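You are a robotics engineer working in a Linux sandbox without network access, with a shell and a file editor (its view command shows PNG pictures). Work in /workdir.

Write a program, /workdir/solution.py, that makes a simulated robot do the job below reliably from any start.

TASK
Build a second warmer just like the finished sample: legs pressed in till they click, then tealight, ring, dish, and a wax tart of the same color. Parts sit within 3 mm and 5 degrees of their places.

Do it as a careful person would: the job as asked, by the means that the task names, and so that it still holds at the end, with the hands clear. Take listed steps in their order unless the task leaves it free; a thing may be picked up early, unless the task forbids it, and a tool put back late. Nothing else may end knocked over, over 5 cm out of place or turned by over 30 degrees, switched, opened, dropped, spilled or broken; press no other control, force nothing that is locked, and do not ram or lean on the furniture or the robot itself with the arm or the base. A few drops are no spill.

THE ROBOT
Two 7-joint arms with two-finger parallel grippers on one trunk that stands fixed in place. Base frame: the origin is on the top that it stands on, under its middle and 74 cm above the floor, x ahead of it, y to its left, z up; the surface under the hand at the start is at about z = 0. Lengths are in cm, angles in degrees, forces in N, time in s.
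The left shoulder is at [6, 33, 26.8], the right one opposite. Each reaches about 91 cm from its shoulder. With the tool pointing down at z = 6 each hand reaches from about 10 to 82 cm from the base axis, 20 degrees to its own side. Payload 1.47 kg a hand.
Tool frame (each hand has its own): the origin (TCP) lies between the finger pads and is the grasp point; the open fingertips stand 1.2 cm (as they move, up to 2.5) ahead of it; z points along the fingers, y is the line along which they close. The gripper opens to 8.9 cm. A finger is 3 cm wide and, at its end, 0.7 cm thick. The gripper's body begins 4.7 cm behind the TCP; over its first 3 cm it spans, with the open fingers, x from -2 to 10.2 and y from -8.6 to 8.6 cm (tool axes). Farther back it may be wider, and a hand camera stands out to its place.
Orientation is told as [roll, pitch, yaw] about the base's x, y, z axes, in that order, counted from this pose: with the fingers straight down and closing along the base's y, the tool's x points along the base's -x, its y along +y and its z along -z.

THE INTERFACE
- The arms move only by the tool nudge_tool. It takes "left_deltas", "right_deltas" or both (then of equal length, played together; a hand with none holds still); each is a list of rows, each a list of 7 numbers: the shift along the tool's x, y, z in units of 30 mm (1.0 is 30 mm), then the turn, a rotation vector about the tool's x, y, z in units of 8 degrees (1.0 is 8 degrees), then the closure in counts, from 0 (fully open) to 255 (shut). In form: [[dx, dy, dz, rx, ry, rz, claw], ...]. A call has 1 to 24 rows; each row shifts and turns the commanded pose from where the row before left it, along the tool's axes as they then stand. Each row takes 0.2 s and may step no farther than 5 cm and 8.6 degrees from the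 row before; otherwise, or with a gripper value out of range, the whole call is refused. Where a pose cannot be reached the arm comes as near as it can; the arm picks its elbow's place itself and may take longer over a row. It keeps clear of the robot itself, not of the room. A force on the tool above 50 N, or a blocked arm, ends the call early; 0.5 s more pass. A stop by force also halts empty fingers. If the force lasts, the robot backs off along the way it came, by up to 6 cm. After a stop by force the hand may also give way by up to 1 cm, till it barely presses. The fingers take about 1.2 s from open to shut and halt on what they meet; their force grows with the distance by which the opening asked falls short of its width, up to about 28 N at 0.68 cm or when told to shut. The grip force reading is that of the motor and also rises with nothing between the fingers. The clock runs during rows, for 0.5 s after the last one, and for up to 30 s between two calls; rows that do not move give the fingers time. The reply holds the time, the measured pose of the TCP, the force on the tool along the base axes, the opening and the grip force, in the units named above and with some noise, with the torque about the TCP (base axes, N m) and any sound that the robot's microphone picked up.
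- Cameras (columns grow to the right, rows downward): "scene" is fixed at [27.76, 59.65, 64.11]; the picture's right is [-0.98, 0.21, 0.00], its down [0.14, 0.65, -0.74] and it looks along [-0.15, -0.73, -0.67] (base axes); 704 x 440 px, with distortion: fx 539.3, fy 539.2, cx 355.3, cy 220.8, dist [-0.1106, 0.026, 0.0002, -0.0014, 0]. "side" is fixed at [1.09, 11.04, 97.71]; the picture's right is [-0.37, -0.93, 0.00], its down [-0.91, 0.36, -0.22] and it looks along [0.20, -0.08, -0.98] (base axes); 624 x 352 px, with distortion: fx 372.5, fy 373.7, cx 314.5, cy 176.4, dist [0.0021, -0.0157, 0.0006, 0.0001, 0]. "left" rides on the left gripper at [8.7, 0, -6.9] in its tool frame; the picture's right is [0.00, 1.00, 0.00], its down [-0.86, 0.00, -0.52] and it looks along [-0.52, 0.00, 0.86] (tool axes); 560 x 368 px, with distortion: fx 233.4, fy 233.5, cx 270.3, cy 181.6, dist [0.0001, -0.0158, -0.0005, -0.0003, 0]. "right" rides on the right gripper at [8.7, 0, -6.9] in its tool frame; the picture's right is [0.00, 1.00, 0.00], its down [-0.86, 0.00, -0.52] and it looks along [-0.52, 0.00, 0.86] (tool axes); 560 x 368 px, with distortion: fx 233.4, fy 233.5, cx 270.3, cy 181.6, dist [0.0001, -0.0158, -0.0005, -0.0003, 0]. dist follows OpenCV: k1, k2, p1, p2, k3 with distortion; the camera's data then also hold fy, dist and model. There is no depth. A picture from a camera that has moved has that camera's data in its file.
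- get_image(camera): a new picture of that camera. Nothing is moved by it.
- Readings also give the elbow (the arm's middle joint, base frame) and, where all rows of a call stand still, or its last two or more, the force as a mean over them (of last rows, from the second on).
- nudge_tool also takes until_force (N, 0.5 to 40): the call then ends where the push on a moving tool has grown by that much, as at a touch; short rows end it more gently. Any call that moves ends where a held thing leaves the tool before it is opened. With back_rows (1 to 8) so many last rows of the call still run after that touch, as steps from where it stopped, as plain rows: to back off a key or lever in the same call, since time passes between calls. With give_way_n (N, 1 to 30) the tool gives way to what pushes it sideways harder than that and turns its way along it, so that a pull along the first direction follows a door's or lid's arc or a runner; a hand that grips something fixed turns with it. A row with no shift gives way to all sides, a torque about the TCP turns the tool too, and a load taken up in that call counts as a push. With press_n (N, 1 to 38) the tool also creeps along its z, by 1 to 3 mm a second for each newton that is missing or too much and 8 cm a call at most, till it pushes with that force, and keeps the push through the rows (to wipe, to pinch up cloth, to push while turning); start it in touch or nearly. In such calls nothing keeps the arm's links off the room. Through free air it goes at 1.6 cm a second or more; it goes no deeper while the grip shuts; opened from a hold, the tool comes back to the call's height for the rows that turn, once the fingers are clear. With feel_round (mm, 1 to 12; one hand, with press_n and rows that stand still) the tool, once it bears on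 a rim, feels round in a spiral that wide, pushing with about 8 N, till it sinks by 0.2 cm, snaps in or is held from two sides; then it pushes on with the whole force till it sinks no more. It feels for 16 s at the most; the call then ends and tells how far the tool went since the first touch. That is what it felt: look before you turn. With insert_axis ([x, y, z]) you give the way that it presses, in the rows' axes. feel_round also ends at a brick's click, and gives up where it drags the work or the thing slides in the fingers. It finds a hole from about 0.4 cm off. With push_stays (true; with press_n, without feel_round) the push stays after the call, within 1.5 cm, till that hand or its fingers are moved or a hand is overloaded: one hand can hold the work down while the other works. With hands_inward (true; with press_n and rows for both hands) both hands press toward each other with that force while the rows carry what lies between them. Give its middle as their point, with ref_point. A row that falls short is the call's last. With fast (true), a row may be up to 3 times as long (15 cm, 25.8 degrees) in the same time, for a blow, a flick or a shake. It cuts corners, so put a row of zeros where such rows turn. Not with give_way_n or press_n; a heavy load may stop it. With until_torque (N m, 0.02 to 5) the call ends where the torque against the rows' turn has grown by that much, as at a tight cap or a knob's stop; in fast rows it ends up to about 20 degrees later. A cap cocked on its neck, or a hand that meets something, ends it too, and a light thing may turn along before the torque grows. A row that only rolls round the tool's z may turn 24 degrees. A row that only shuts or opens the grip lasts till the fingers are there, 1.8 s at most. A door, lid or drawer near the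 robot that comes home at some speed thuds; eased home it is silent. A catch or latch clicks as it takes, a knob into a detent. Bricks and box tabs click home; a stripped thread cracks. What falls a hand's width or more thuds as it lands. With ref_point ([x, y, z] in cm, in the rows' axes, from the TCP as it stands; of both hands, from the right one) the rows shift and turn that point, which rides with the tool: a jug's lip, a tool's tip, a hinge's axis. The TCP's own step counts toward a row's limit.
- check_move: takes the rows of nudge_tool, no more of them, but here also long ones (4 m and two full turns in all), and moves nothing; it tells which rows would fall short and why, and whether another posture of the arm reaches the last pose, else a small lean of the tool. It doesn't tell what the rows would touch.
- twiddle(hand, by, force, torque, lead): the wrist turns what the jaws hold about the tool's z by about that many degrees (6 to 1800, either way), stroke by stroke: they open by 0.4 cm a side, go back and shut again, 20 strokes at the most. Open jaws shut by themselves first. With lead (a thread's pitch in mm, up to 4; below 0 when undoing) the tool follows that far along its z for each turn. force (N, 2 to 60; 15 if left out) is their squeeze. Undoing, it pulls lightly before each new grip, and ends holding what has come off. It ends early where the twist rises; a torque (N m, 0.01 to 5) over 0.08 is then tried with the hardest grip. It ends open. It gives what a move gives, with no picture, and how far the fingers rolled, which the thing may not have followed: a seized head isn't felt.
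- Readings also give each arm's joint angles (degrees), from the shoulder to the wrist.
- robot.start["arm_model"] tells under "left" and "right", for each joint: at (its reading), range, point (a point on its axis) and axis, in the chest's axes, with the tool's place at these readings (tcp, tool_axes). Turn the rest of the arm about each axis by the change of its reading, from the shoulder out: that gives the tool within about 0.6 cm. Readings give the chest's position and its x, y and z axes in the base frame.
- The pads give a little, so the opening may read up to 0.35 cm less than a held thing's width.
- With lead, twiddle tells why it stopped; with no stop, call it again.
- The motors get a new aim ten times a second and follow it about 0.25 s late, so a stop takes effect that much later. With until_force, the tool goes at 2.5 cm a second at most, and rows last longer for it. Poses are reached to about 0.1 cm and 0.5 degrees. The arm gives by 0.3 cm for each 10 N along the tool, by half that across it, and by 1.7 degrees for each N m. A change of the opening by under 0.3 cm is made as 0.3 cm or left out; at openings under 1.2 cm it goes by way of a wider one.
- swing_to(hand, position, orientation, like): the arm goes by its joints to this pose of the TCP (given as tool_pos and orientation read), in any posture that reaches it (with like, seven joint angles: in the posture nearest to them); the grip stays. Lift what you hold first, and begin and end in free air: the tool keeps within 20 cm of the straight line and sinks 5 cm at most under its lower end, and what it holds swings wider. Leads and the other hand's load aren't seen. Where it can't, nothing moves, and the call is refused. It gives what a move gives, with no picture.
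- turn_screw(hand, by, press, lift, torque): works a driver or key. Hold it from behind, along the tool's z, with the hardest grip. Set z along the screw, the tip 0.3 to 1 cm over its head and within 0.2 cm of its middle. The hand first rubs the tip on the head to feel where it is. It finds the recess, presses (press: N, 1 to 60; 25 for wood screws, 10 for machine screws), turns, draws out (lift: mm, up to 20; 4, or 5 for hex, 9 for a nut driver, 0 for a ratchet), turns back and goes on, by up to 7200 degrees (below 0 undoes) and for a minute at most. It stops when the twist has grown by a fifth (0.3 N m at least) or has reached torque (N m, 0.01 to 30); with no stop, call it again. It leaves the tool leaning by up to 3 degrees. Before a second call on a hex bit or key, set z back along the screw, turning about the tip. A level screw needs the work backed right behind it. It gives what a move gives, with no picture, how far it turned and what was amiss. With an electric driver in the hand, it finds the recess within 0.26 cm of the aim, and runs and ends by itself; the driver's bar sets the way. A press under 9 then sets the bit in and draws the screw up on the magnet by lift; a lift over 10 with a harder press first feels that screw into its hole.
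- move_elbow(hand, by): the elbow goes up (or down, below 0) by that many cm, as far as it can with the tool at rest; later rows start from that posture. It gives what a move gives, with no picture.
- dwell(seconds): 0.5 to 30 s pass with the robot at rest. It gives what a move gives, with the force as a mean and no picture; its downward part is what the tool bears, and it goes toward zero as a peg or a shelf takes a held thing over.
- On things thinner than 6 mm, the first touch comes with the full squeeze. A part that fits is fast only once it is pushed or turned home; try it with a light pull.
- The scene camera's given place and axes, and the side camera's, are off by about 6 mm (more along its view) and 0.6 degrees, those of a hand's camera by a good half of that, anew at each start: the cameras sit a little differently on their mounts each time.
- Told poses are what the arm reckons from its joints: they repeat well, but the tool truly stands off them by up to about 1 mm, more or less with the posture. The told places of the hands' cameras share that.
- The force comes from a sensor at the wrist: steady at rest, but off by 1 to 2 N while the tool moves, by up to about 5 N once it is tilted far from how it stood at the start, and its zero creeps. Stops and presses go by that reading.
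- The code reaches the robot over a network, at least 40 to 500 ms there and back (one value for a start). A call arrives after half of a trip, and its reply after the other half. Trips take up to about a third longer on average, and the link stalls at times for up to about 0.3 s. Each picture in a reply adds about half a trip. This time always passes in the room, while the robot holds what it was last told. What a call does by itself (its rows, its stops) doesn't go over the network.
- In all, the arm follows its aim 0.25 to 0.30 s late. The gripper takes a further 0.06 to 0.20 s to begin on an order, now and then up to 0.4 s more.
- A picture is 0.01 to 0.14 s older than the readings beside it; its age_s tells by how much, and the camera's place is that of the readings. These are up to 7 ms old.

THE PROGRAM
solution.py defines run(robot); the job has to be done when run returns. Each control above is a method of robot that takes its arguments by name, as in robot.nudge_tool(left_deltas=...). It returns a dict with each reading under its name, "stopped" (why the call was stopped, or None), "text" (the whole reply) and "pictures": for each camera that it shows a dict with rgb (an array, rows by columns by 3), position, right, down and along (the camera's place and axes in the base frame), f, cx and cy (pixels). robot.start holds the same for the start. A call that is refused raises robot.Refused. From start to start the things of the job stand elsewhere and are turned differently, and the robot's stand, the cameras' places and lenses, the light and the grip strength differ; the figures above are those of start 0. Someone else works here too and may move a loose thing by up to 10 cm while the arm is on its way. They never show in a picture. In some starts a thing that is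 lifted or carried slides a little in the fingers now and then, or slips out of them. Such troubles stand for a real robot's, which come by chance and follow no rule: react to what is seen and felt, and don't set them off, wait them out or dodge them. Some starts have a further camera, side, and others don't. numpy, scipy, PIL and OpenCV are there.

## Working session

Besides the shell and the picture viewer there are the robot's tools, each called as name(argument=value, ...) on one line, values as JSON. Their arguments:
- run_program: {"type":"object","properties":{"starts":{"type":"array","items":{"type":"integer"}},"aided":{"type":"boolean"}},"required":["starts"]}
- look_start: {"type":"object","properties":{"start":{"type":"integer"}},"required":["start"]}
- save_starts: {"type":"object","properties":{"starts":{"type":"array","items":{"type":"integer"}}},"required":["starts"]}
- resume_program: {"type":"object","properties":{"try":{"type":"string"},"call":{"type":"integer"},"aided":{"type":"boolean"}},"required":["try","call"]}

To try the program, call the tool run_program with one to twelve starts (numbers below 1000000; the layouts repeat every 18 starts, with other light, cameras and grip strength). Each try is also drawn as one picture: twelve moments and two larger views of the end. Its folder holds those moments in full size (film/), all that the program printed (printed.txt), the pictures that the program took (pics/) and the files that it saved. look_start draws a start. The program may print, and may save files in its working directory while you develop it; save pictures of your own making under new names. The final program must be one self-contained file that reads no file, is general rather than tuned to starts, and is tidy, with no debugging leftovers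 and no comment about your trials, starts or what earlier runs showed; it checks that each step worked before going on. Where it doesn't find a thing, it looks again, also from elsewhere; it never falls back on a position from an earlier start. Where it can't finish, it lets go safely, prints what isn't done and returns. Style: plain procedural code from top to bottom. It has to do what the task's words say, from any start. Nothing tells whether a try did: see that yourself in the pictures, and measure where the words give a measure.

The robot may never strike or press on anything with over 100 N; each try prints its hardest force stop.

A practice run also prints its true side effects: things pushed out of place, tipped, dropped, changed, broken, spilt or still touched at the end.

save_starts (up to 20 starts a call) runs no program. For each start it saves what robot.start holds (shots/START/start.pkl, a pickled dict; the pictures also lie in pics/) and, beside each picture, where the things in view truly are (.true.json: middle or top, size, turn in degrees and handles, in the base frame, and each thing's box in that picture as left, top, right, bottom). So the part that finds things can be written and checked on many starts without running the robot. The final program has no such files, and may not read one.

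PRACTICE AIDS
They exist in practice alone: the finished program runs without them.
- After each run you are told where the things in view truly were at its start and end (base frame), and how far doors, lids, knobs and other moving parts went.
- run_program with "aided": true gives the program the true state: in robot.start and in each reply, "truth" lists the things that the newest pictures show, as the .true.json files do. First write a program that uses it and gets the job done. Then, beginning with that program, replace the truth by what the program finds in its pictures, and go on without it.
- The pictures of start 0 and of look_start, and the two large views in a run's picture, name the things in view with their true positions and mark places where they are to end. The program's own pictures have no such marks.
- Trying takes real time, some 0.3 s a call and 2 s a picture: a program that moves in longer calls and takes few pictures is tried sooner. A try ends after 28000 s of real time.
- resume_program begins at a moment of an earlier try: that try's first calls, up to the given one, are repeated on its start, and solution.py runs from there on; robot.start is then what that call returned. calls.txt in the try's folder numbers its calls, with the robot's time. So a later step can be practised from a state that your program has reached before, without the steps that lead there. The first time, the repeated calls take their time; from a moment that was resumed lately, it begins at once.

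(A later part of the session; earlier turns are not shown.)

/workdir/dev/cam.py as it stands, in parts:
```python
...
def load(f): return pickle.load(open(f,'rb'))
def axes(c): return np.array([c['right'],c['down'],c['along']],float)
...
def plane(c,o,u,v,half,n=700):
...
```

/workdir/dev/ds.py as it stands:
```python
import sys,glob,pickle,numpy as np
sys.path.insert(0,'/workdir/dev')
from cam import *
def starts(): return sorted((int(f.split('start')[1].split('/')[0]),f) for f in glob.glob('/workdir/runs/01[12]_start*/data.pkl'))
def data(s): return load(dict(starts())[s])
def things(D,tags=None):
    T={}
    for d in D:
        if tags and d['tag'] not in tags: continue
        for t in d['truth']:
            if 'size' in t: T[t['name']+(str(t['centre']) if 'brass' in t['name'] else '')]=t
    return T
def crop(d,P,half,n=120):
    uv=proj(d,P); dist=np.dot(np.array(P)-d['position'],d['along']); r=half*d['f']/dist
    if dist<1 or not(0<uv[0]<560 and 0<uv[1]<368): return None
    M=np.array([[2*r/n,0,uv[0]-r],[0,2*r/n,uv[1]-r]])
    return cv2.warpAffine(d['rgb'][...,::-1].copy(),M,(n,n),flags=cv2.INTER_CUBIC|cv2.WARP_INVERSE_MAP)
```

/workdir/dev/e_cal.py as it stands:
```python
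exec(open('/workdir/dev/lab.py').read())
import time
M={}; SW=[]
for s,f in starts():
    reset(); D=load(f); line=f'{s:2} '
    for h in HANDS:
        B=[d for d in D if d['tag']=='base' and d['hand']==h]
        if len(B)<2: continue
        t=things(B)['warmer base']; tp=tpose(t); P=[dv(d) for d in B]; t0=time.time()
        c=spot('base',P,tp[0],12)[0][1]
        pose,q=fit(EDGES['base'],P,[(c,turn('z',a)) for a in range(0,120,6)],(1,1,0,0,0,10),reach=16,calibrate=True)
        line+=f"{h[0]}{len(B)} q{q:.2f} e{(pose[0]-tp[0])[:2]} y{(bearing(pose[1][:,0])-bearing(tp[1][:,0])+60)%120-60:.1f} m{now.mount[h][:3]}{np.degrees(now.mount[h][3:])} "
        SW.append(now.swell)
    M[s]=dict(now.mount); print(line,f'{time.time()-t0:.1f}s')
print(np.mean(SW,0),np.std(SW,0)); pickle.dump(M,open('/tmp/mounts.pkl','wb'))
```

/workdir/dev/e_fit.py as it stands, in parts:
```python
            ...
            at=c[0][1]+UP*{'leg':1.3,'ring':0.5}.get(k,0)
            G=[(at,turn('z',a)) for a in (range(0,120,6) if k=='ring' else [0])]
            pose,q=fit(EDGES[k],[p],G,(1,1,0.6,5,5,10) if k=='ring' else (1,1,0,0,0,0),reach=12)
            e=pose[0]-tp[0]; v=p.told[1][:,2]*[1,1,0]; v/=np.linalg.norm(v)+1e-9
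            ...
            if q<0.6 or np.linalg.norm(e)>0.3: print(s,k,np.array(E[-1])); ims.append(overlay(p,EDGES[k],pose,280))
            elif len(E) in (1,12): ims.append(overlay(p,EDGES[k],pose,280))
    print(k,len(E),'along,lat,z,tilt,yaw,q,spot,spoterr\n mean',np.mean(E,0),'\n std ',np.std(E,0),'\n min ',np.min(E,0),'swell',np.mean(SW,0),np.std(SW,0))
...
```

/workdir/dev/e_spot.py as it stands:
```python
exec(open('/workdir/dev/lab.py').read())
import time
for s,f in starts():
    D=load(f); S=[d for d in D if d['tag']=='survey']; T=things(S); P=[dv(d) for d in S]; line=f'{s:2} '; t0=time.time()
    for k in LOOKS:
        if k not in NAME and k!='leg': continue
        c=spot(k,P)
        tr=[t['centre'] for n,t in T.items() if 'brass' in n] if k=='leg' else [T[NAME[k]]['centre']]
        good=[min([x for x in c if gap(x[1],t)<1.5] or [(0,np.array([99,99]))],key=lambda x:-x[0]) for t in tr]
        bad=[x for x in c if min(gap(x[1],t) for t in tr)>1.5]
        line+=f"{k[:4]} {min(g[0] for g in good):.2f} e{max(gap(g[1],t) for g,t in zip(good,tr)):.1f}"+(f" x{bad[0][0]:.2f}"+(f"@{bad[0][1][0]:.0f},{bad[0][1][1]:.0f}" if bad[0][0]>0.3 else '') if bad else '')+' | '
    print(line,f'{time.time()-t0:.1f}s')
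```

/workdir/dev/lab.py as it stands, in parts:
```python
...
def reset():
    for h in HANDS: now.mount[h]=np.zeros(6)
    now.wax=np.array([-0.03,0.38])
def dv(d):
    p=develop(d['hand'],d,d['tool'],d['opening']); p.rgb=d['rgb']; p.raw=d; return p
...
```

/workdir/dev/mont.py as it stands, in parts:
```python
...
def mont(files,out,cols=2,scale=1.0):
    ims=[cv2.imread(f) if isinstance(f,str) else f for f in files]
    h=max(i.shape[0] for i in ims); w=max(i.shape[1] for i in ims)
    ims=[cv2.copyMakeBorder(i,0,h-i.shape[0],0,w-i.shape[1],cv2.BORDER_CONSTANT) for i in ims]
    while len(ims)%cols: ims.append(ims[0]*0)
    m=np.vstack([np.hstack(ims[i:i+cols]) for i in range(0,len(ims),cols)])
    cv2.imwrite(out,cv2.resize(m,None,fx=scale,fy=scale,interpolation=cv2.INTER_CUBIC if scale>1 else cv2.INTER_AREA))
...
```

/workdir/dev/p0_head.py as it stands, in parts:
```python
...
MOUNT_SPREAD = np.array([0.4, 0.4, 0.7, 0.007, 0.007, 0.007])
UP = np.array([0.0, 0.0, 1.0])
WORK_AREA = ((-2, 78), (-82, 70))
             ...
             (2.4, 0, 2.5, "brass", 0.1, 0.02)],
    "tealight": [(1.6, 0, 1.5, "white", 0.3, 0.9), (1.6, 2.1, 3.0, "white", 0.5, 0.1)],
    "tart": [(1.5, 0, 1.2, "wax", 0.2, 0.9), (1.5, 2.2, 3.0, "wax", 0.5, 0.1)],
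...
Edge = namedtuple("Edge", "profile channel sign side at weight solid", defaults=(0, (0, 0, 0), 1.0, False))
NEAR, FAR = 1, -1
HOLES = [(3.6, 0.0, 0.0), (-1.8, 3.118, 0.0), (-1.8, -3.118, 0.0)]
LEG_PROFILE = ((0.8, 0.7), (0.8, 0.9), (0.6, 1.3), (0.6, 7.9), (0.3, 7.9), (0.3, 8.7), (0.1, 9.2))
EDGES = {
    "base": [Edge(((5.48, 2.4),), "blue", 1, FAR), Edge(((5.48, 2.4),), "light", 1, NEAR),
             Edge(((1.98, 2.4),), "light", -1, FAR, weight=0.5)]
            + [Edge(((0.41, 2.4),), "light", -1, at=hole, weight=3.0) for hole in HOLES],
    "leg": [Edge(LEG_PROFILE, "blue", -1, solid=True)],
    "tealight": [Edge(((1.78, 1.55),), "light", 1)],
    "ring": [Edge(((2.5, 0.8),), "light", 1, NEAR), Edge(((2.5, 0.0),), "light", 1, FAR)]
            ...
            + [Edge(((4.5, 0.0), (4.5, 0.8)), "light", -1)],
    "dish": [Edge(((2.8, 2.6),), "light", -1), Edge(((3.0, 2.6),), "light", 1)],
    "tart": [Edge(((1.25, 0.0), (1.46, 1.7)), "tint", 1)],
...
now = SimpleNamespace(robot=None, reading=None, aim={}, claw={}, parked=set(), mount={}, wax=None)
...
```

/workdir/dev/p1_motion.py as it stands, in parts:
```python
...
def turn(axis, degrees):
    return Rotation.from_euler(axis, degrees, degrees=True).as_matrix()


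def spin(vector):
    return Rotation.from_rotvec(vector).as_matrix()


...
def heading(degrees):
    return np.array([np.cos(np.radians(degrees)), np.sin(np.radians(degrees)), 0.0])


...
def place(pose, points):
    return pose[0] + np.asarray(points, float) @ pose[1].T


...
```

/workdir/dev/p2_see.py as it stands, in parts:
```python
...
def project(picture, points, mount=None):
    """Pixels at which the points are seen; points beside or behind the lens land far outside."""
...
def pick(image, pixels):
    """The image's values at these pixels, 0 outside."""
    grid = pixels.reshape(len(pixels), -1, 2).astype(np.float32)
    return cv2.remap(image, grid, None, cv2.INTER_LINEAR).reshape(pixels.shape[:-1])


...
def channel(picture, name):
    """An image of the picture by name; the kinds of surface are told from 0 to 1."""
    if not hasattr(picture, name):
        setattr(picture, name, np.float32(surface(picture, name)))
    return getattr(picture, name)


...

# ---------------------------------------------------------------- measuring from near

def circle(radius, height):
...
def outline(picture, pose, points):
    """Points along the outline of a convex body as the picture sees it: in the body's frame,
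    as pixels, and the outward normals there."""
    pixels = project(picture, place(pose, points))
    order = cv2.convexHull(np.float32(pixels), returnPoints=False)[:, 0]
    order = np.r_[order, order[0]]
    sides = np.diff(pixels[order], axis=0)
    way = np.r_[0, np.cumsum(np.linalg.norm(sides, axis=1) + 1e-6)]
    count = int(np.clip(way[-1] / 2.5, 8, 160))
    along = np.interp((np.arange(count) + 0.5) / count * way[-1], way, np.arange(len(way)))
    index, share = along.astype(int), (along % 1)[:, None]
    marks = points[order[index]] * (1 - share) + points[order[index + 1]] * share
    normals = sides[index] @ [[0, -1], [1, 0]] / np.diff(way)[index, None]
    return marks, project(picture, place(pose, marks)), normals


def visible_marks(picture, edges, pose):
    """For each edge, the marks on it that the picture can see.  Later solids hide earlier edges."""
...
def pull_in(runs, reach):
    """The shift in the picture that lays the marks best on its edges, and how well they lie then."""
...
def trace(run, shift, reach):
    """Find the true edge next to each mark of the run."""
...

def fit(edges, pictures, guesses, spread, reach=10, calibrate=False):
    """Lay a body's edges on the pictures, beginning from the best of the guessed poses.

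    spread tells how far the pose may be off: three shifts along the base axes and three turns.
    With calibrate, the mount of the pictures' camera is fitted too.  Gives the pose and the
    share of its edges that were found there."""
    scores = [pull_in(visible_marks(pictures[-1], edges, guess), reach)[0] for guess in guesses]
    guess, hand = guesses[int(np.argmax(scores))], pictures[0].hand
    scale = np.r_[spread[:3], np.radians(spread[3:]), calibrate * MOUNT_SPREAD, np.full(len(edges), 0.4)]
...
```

View /tmp/c.png

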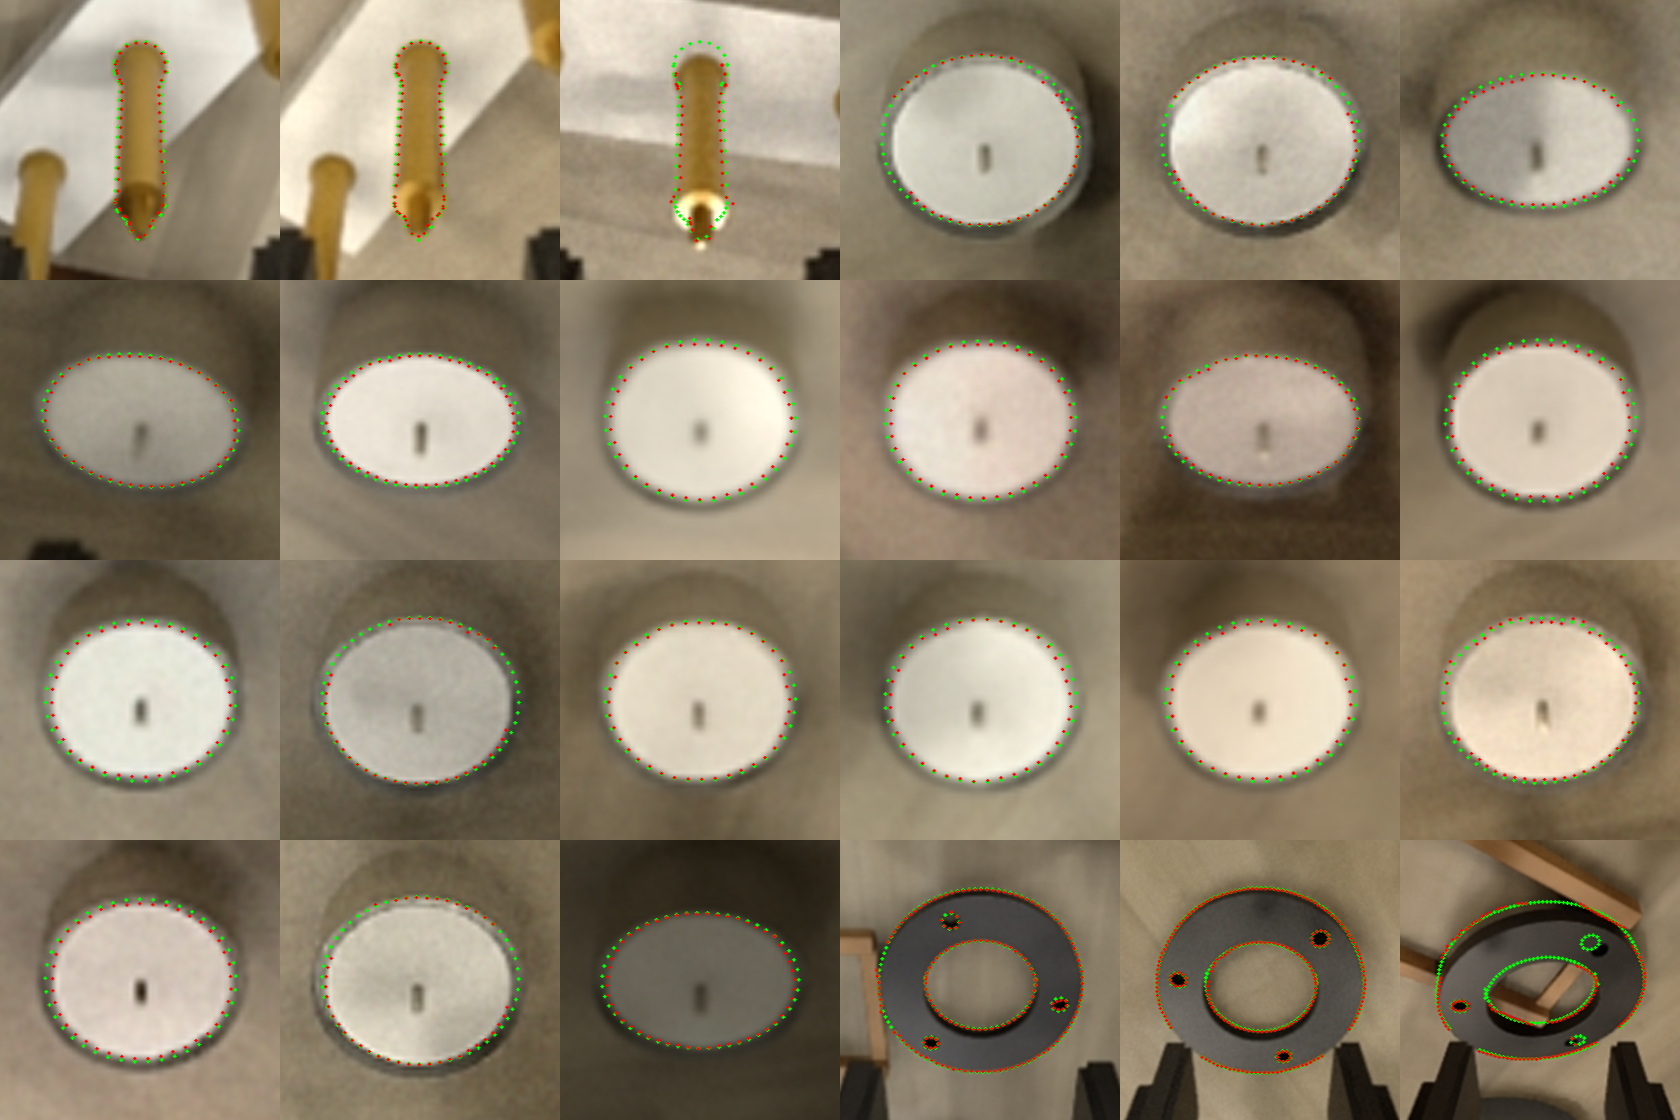

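```bash
cd /workdir; python3 - <<'E'
s=open('dev/p2_see.py').read()
s=s.replace('''    way = np.r_[0, np.cumsum(np.linalg.norm(sides, axis=1) + 1e-6)]
''','''    lengths = np.linalg.norm(sides, axis=1) + 1e-6
    way = np.r_[0, np.cumsum(np.minimum(lengths, 25))]
''').replace("/ np.diff(way)[index, None]","/ lengths[index, None]")
a=s.index('def fit(edges'); 
s=s[:a]+'''def fit(edges, pictures, guesses, spread, reach=12):
    """Lay a body's edges on the pictures, beginning from the likeliest of the guessed poses.
    Gives the share of the edges that were found, and the pose."""
    guesses = sorted(guesses, key=lambda guess: -pull_in(visible_marks(pictures[-1], edges, guess), reach)[0])
    return max((refine(edges, pictures, guess, spread, reach) for guess in guesses[:3]), key=lambda result: result[0])


def refine(edges, pictures, guess, spread, reach, calibrate=False):
    """spread tells how far the guess may be off: three shifts and three turns, by the base axes.
    With calibrate, the mount of the pictures' camera is fitted too."""
    scale = np.r_[spread[:3], np.radians(spread[3:]), calibrate * MOUNT_SPREAD, np.full(len(edges), 0.4)]
    values, free = np.zeros(len(scale)), np.flatnonzero(scale)

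    def pose_at(values):
        change = values[:6] * scale[:6]
        return guess[0] + change[:3], spin(change[3:]) @ guess[1]

    def misses(values):
        pose, change = pose_at(values), values * scale
        mount = change[6:12] if calibrate else None
        return np.concatenate([((project(run.picture, place(pose, run.marks), mount) - run.found) * run.normals).sum(1)
                               + change[12 + edges.index(run.edge)] for run in runs])

    for window in (5, 4, 3, 2, 2):
        runs = []
        for picture in pictures:
            seen = visible_marks(picture, edges, pose_at(values))
            shift = pull_in(seen, reach)[1] if window == 5 else np.zeros(2)
            for run in seen:
                trace(run, shift, window)
            runs += seen
        if not runs:
            return 0.0, guess
        trust = np.concatenate([run.trust * run.edge.weight for run in runs])
        miss = misses(values)
        slopes = np.stack([(misses(values + 1e-3 * np.eye(len(scale))[k]) - miss) / 1e-3 for k in free], 1)
        step = np.zeros(len(free))
        for slack in np.array([100, 1, 0.5, 0.3, 0.2, 0.2]) * window:
            weighted = slopes.T * trust / (1 + ((miss + slopes @ step) / slack) ** 2)
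            step = -np.linalg.solve(weighted @ slopes + np.eye(len(free)), weighted @ miss + values[free])
        values[free] += step
        values[12:] = np.clip(values[12:], -2, 2)
        if calibrate:
            now.mount[pictures[0].hand] = values[6:12] * scale[6:12]
    now.swell = values[12:] * 0.4
    full = sum(run.edge.weight * len(run.marks) for run in runs) + 5
    return float(trust @ (np.abs(misses(values)) < 0.9) / full), pose_at(values)
'''
open('dev/p2_see.py','w').write(s)
s=open('dev/p0_head.py').read()
s=s.replace('((1.78, 1.55),)','((1.74, 1.9),)').replace('((2.8, 2.6),)','((2.75, 2.6),)').replace('(1.6, 0, 1.5, "white", 0.3, 0.9), (1.6, 2.1','(1.9, 0, 1.5, "white", 0.3, 0.9), (1.9, 2.1')
open('dev/p0_head.py','w').write(s)
s=open('dev/e_fit.py').read().replace('pose,q=fit','q,pose=fit').replace("elif len(E) in (1,12)","elif len(E) in (1,12) and k in ('tart','dish')"); open('dev/e_fit.py','w').write(s)
s=open('dev/e_cal.py').read().replace("pose,q=fit(EDGES['base'],P,[(c,turn('z',a)) for a in range(0,120,6)],(1,1,0,0,0,10),reach=16,calibrate=True)","q,pose=fit(EDGES['base'],P[-1:],[(c,turn('z',a)) for a in range(0,120,6)],(1,1,1,0,0,10),16); pose[0][2]=0; q,pose=refine(EDGES['base'],P,pose,(1,1,0,0,0,10),20,True)"); open('dev/e_cal.py','w').write(s)
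E
python3 dev/e_cal.py | cut -c1-60 | tail -n 5; python3 dev/e_fit.py leg tealight ring dish tart
```

```text
14 r4 q0.88 e[-0.05  0.01] y-0.5 m[0.01 0.19 0.38][-0.11  0.
15 r4 q0.95 e[ 0.05 -0.12] y-0.4 m[ 0.04 -0.37  0.04][0.07 0
16 r4 q0.97 e[-0.05  0.02] y-0.2 m[-0.34 -0.12  0.98][-0.27 
17 r4 q0.91 e[-0.   -0.04] y-0.4 m[-0.08  0.02  0.04][-0.41 
[-0.24 -0.02 -0.08  0.07  0.07  0.05] [0.08 0.09 0.08 0.12 0
17 leg [-0.38 -0.09 -0.    0.   -0.    0.58  0.75  0.81]
leg 32 along,lat,z,tilt,yaw,q,spot,spoterr
 mean [-0.   -0.01 -0.    0.    0.    0.87  0.77  0.33] 
 std  [0.11 0.09 0.   0.   0.   0.09 0.01 0.17] 
 min  [-0.38 -0.2  -0.    0.   -0.    0.58  0.74  0.14] swell [-0.42] [0.1]
miss 0 tealight [(np.float64(0.3800421314279352), array([ 0.3, -0.9,  0. ])), (np.float64(0.2289020499219117), array([ 0.3, -4.5,  0. ]))]
0 tealight [-0.08 -0.2  -0.05  0.    0.    0.52  0.77  0.22]
3 tealight [ 0.14  1.15 -0.05  0.    0.    0.87  0.64  1.02]
8 tealight [ 0.3   0.03 -0.05  0.    0.    0.89  0.77  0.28]
miss 12 tealight [(np.float64(0.8103964458754032), array([31.1,  4.5,  0. ])), (np.float64(0.7749204289811896), array([21.5,  2.7,  0. ]))]
15 tealight [ 0.3  -0.13 -0.05  0.   -0.    0.89  0.77  0.28]
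tealight 30 along,lat,z,tilt,yaw,q,spot,spoterr
 mean [ 0.04  0.03 -0.05  0.    0.    0.81  0.75  0.23] 
 std  [0.13 0.23 0.   0.   0.   0.1  0.06 0.16] 
 min  [-0.19 -0.24 -0.05  0.   -0.    0.52  0.62  0.14] swell [-0.42] [0.18]
12 ring [-0.07 -0.04  0.01 -2.53 -2.83  0.54  0.64  0.45]
ring 32 along,lat,z,tilt,yaw,q,spot,spoterr
 mean [ 0.   -0.01  0.01  0.18 -0.02  0.87  0.73  0.31] 
 std  [0.08 0.07 0.05 0.54 0.64 0.1  0.08 0.17] 
 min  [-0.13 -0.19 -0.09 -2.53 -2.83  0.54  0.49  0.14] swell [ 0.09  0.2  -0.02 -0.04 -0.06 -0.17] [0.1  0.13 0.11 0.11 0.12 0.13]
dish 30 along,lat,z,tilt,yaw,q,spot,spoterr
 mean [-0.02 -0.    0.    0.    0.    0.9   0.78  0.22] 
 std  [0.08 0.07 0.   0.   0.   0.09 0.04 0.08] 
 min  [-0.15 -0.18  0.    0.   -0.    0.63  0.63  0.14] swell [-0.6  -0.08] [0.12 0.14]
6 tart [ 0.22  0.25 -0.05  0.    0.    0.86  0.78  0.22]
17 tart [-0.39 -0.07 -0.05  0.    0.    0.83  0.79  0.41]
tart 30 along,lat,z,tilt,yaw,q,spot,spoterr
 mean [-0.01 -0.   -0.05  0.    0.    0.79  0.77  0.26] 
 std  [0.15 0.12 0.   0.   0.   0.09 0.06 0.1 ] 
 min  [-0.39 -0.25 -0.05  0.    0.    0.6   0.52  0.14] swell [-0.22] [0.14]
```

View /tmp/c.png

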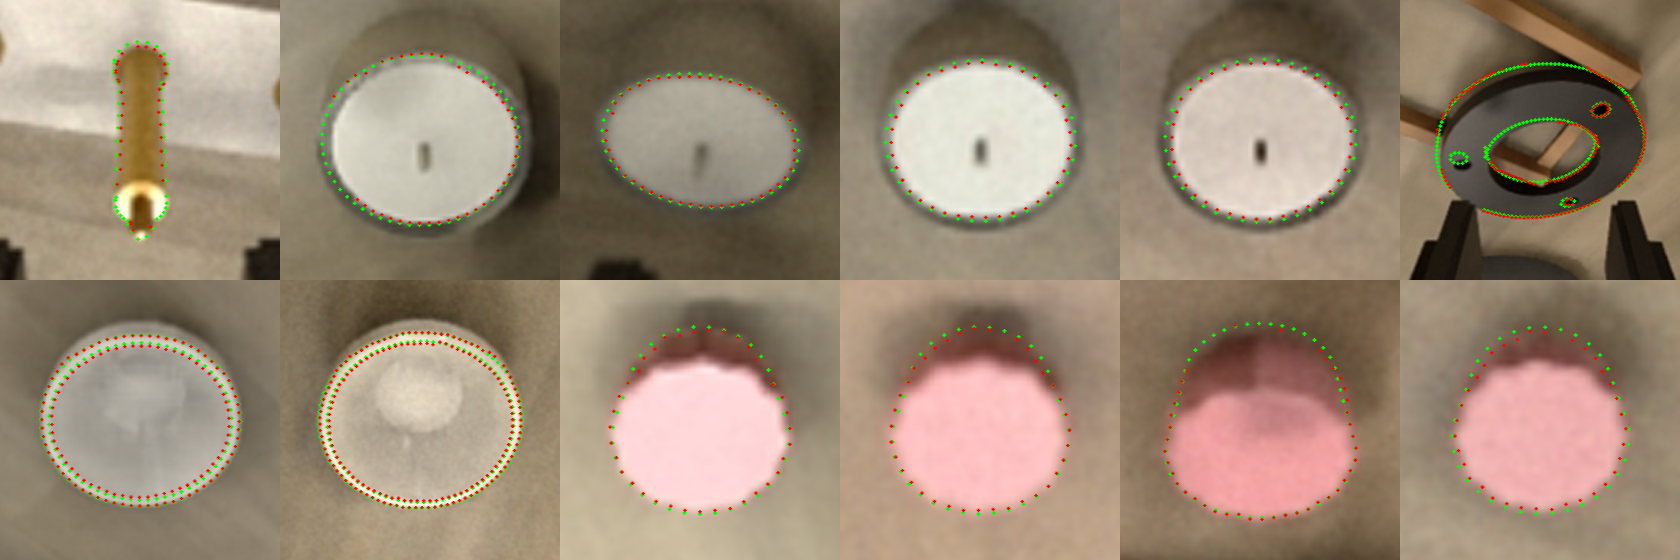

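```bash
cd /workdir; python3 - <<'E'
s=open('dev/p2_see.py').read()
a=s.index('def fit(edges'); b=s.index('def refine(')
s=s[:a]+'''def fit(edges, pictures, guesses, spread, reach=12):
    """Lay a body's edges on the pictures, beginning from the likeliest of the guessed poses.
    Gives the share of the edges that were found, and the pose."""
    guesses = sorted(guesses, key=lambda guess: -pull_in(visible_marks(pictures[-1], edges, guess), reach)[0])
    return max((refine(edges, pictures, guess, spread, reach) for guess in guesses[:3]), key=lambda result: result[0])


def fit_any_turn(edges, pictures, guesses, spread):
    """The same for a body with holes or legs that may be turned any way round its axis."""
    round_edges = [edge for edge in edges if not any(edge.at[:2])]
    other_edges = [edge for edge in edges if any(edge.at[:2])]
    _, (position, axes) = fit(round_edges, pictures, guesses, spread)
    turned = [(position, axes @ turn("z", angle)) for angle in range(0, 360, 4)]
    best = max(turned, key=lambda pose: pull_in(visible_marks(pictures[-1], other_edges, pose), 2)[0])
    return refine(edges, pictures, best, spread, 3)


'''+s[b:]
s=s.replace('''# ---------------------------------------------------------------- measuring from near
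''','''def carve_heights(pictures):
    """A map of how high things may stand: space is free where a picture shows wood behind it."""
    (x0, x1), (y0, y1) = WORK_AREA
    cells = np.moveaxis(np.mgrid[x0:x1:1.0, y0:y1:1.0, 0:1][..., 0], 0, -1)
    woods = [cv2.erode(channel(picture, "wood") * picture.clear, np.ones((3, 3))) for picture in pictures]
    heights, rising = np.zeros(cells.shape[:2]), np.ones(cells.shape[:2])
    for height in np.r_[0.5, 1.5, 3:28:2]:
        free = seen = False
        for picture, wood in zip(pictures, woods):
            pixels = project(picture, cells + height * UP)
            free, seen = free | (pick(wood, pixels) > 0.6), seen | (pick(picture.clear, pixels) > 0.9)
        taken = seen & ~free & (heights >= height - 7) & ((heights > 0) | (height < 1))
        heights[taken] = height + min(height, 1)
    return heights


# ---------------------------------------------------------------- measuring from near
''').replace("heights, rising = np.zeros(cells.shape[:2]), np.ones(cells.shape[:2])","heights = np.zeros(cells.shape[:2])")
open('dev/p2_see.py','w').write(s)
s=open('dev/p0_head.py').read()
s=s.replace('((1.74, 1.9),)','((1.72, 1.95),)').replace('((2.75, 2.6),)','((2.72, 2.6),)')
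s=s.replace('[Edge(LEG_PROFILE, "blue", -1, solid=True)]','[Edge(LEG_PROFILE, "blue", -1, solid=True), Edge(LEG_PROFILE[:2], "blue", -1, NEAR, weight=2.0)]')
s=s.replace('((0.8, 0.7), (0.8, 0.9), (0.6, 1.3), (0.6, 7.9), (0.3, 7.9), (0.3, 8.7), (0.1, 9.2))','((0.78, 0.7), (0.78, 0.9), (0.58, 1.3), (0.58, 7.9), (0.28, 7.9), (0.28, 8.7), (0.08, 9.2))')
open('dev/p0_head.py','w').write(s)
s=open('dev/e_fit.py').read().replace("            G=[(at,turn('z',a)) for a in (range(0,120,6) if k=='ring' else [0])]\n","            G=[(at,np.eye(3))] if k!='ring' else [(at+z*UP,np.eye(3)) for z in (-.5,.5)]+[(at+0.1*UP,spin(0.15*heading(a))) for a in range(0,360,45)]\n").replace("q,pose=fit(EDGES[k],[p],G,(1,1,0.6,5,5,10) if k=='ring' else (1,1,0,0,0,0),reach=12)","q,pose=fit_any_turn(EDGES[k],[p],G,(1,1,0.6,5,5,10)) if k=='ring' else fit(EDGES[k],[p],G,(1,1,0,0,0,0))"); open('dev/e_fit.py','w').write(s)
E
time python3 dev/e_fit.py leg ring; cat > /tmp/a.py <<'E'
exec(open('dev/lab.py').read())
ims=[]
for s in (0,4,7,12,15,16,17,9):
    reset(); D=data(s); S=[d for d in D if d['tag']=='survey']; P=[dv(d) for d in S]
    H=carve_heights(P); im=cv2.applyColorMap((np.sqrt(H/28)*255).astype(np.uint8),cv2.COLORMAP_TURBO)[::-1,::-1]; im=cv2.resize(im,None,fx=5,fy=5,interpolation=cv2.INTER_NEAREST)
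    for n,t in things(S).items():
        c=np.array(t['centre']); q=np.array([[c+heading(t['yaw'])*a*t['size'][0]/2+heading(t['yaw']+90)*b*t['size'][1]/2] for a,b in ((1,1),(1,-1),(-1,-1),(-1,1))])[:,0]
        cv2.polylines(im,[np.c_[(69.5-q[:,1])*5,(77.5-q[:,0])*5].astype(np.int32)],True,(255,255,255),1)
    ims.append(im)
mont(ims,'/tmp/c.png',2,1)
E
python3 /tmp/a.py
```

```text
leg 32 along,lat,z,tilt,yaw,q,spot,spoterr
 mean [ 0.01 -0.01 -0.    0.    0.    0.9   0.77  0.33] 
 std  [0.1  0.09 0.   0.   0.   0.06 0.01 0.17] 
 min  [-0.24 -0.19 -0.    0.   -0.    0.71  0.74  0.14] swell [-0.26 -0.14] [0.1  0.07]
ring 32 along,lat,z,tilt,yaw,q,spot,spoterr
 mean [ 0.01 -0.01  0.01  0.3   0.03  0.88  0.73  0.31] 
 std  [0.08 0.07 0.06 0.23 0.36 0.08 0.08 0.17] 
 min  [-0.13 -0.19 -0.08 -0.21 -0.6   0.71  0.49  0.14] swell [ 0.1   0.23 -0.14 -0.11 -0.11 -0.18] [0.1  0.12 0.11 0.11 0.12 0.11]Traceback (most recent call last):
  File "/workdir/dev/e_fit.py", line 26, in <module>
    mont(ims[:24],'/tmp/c.png',6,1)
    ~~~~^^^^^^^^^^^^^^^^^^^^^^^^^^^
  File "/workdir/dev/mont.py", line 4, in mont
    h=max(i.shape[0] for i in ims); w=max(i.shape[1] for i in ims)
ValueError: max() iterable argument is empty

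real	0m10.536s
user	0m10.380s
sys	0m0.138s
```

View /tmp/c.png

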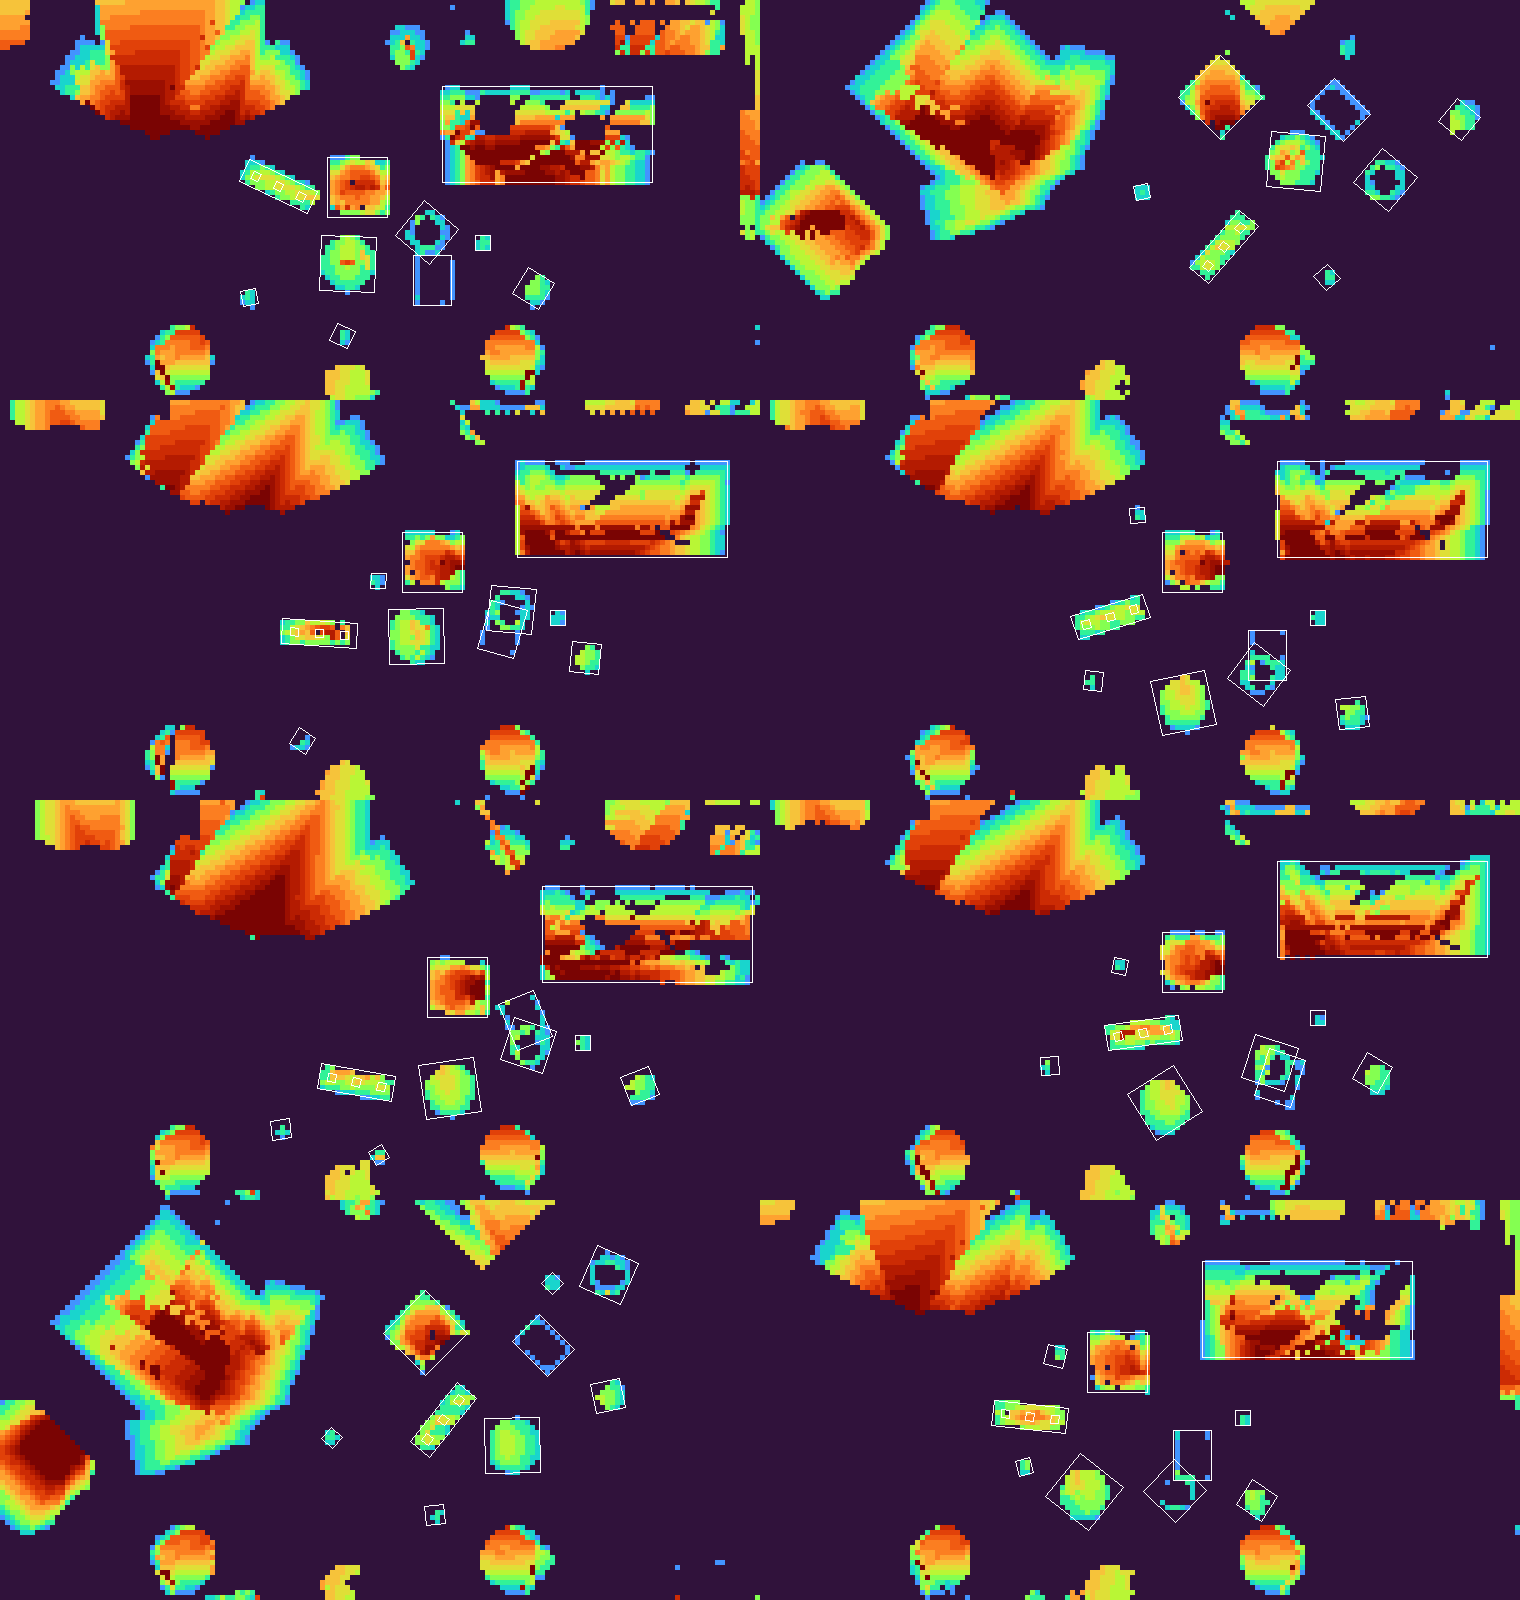

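```bash
cd /workdir
cat > /tmp/a.py <<'E'
exec(open('dev/lab.py').read())
M=pickle.load(open('/tmp/mounts.pkl','rb'))
ims=[]
r=load('runs/005_start0/c_side.pkl'); p=r['pic']; p['rgb']=np.array(p['rgb'])
ims.append(plane(p,[0,0,10],[1,0,0],[0,0,-1],14,560))
D=data(0); ims.append(plane(D[0],[0,0,8],[0,-1,0],[-1,0,0],14,560))
D=data(16); ims.append(plane(D[9],[0,0,8],[0,-1,0],[-1,0,0],14,560))
print(D[9]['position'])
mont(ims,'/tmp/c.png',3,1)
E
python3 /tmp/a.py
```

```text
[ 13.54 -17.34  25.5 ]
```

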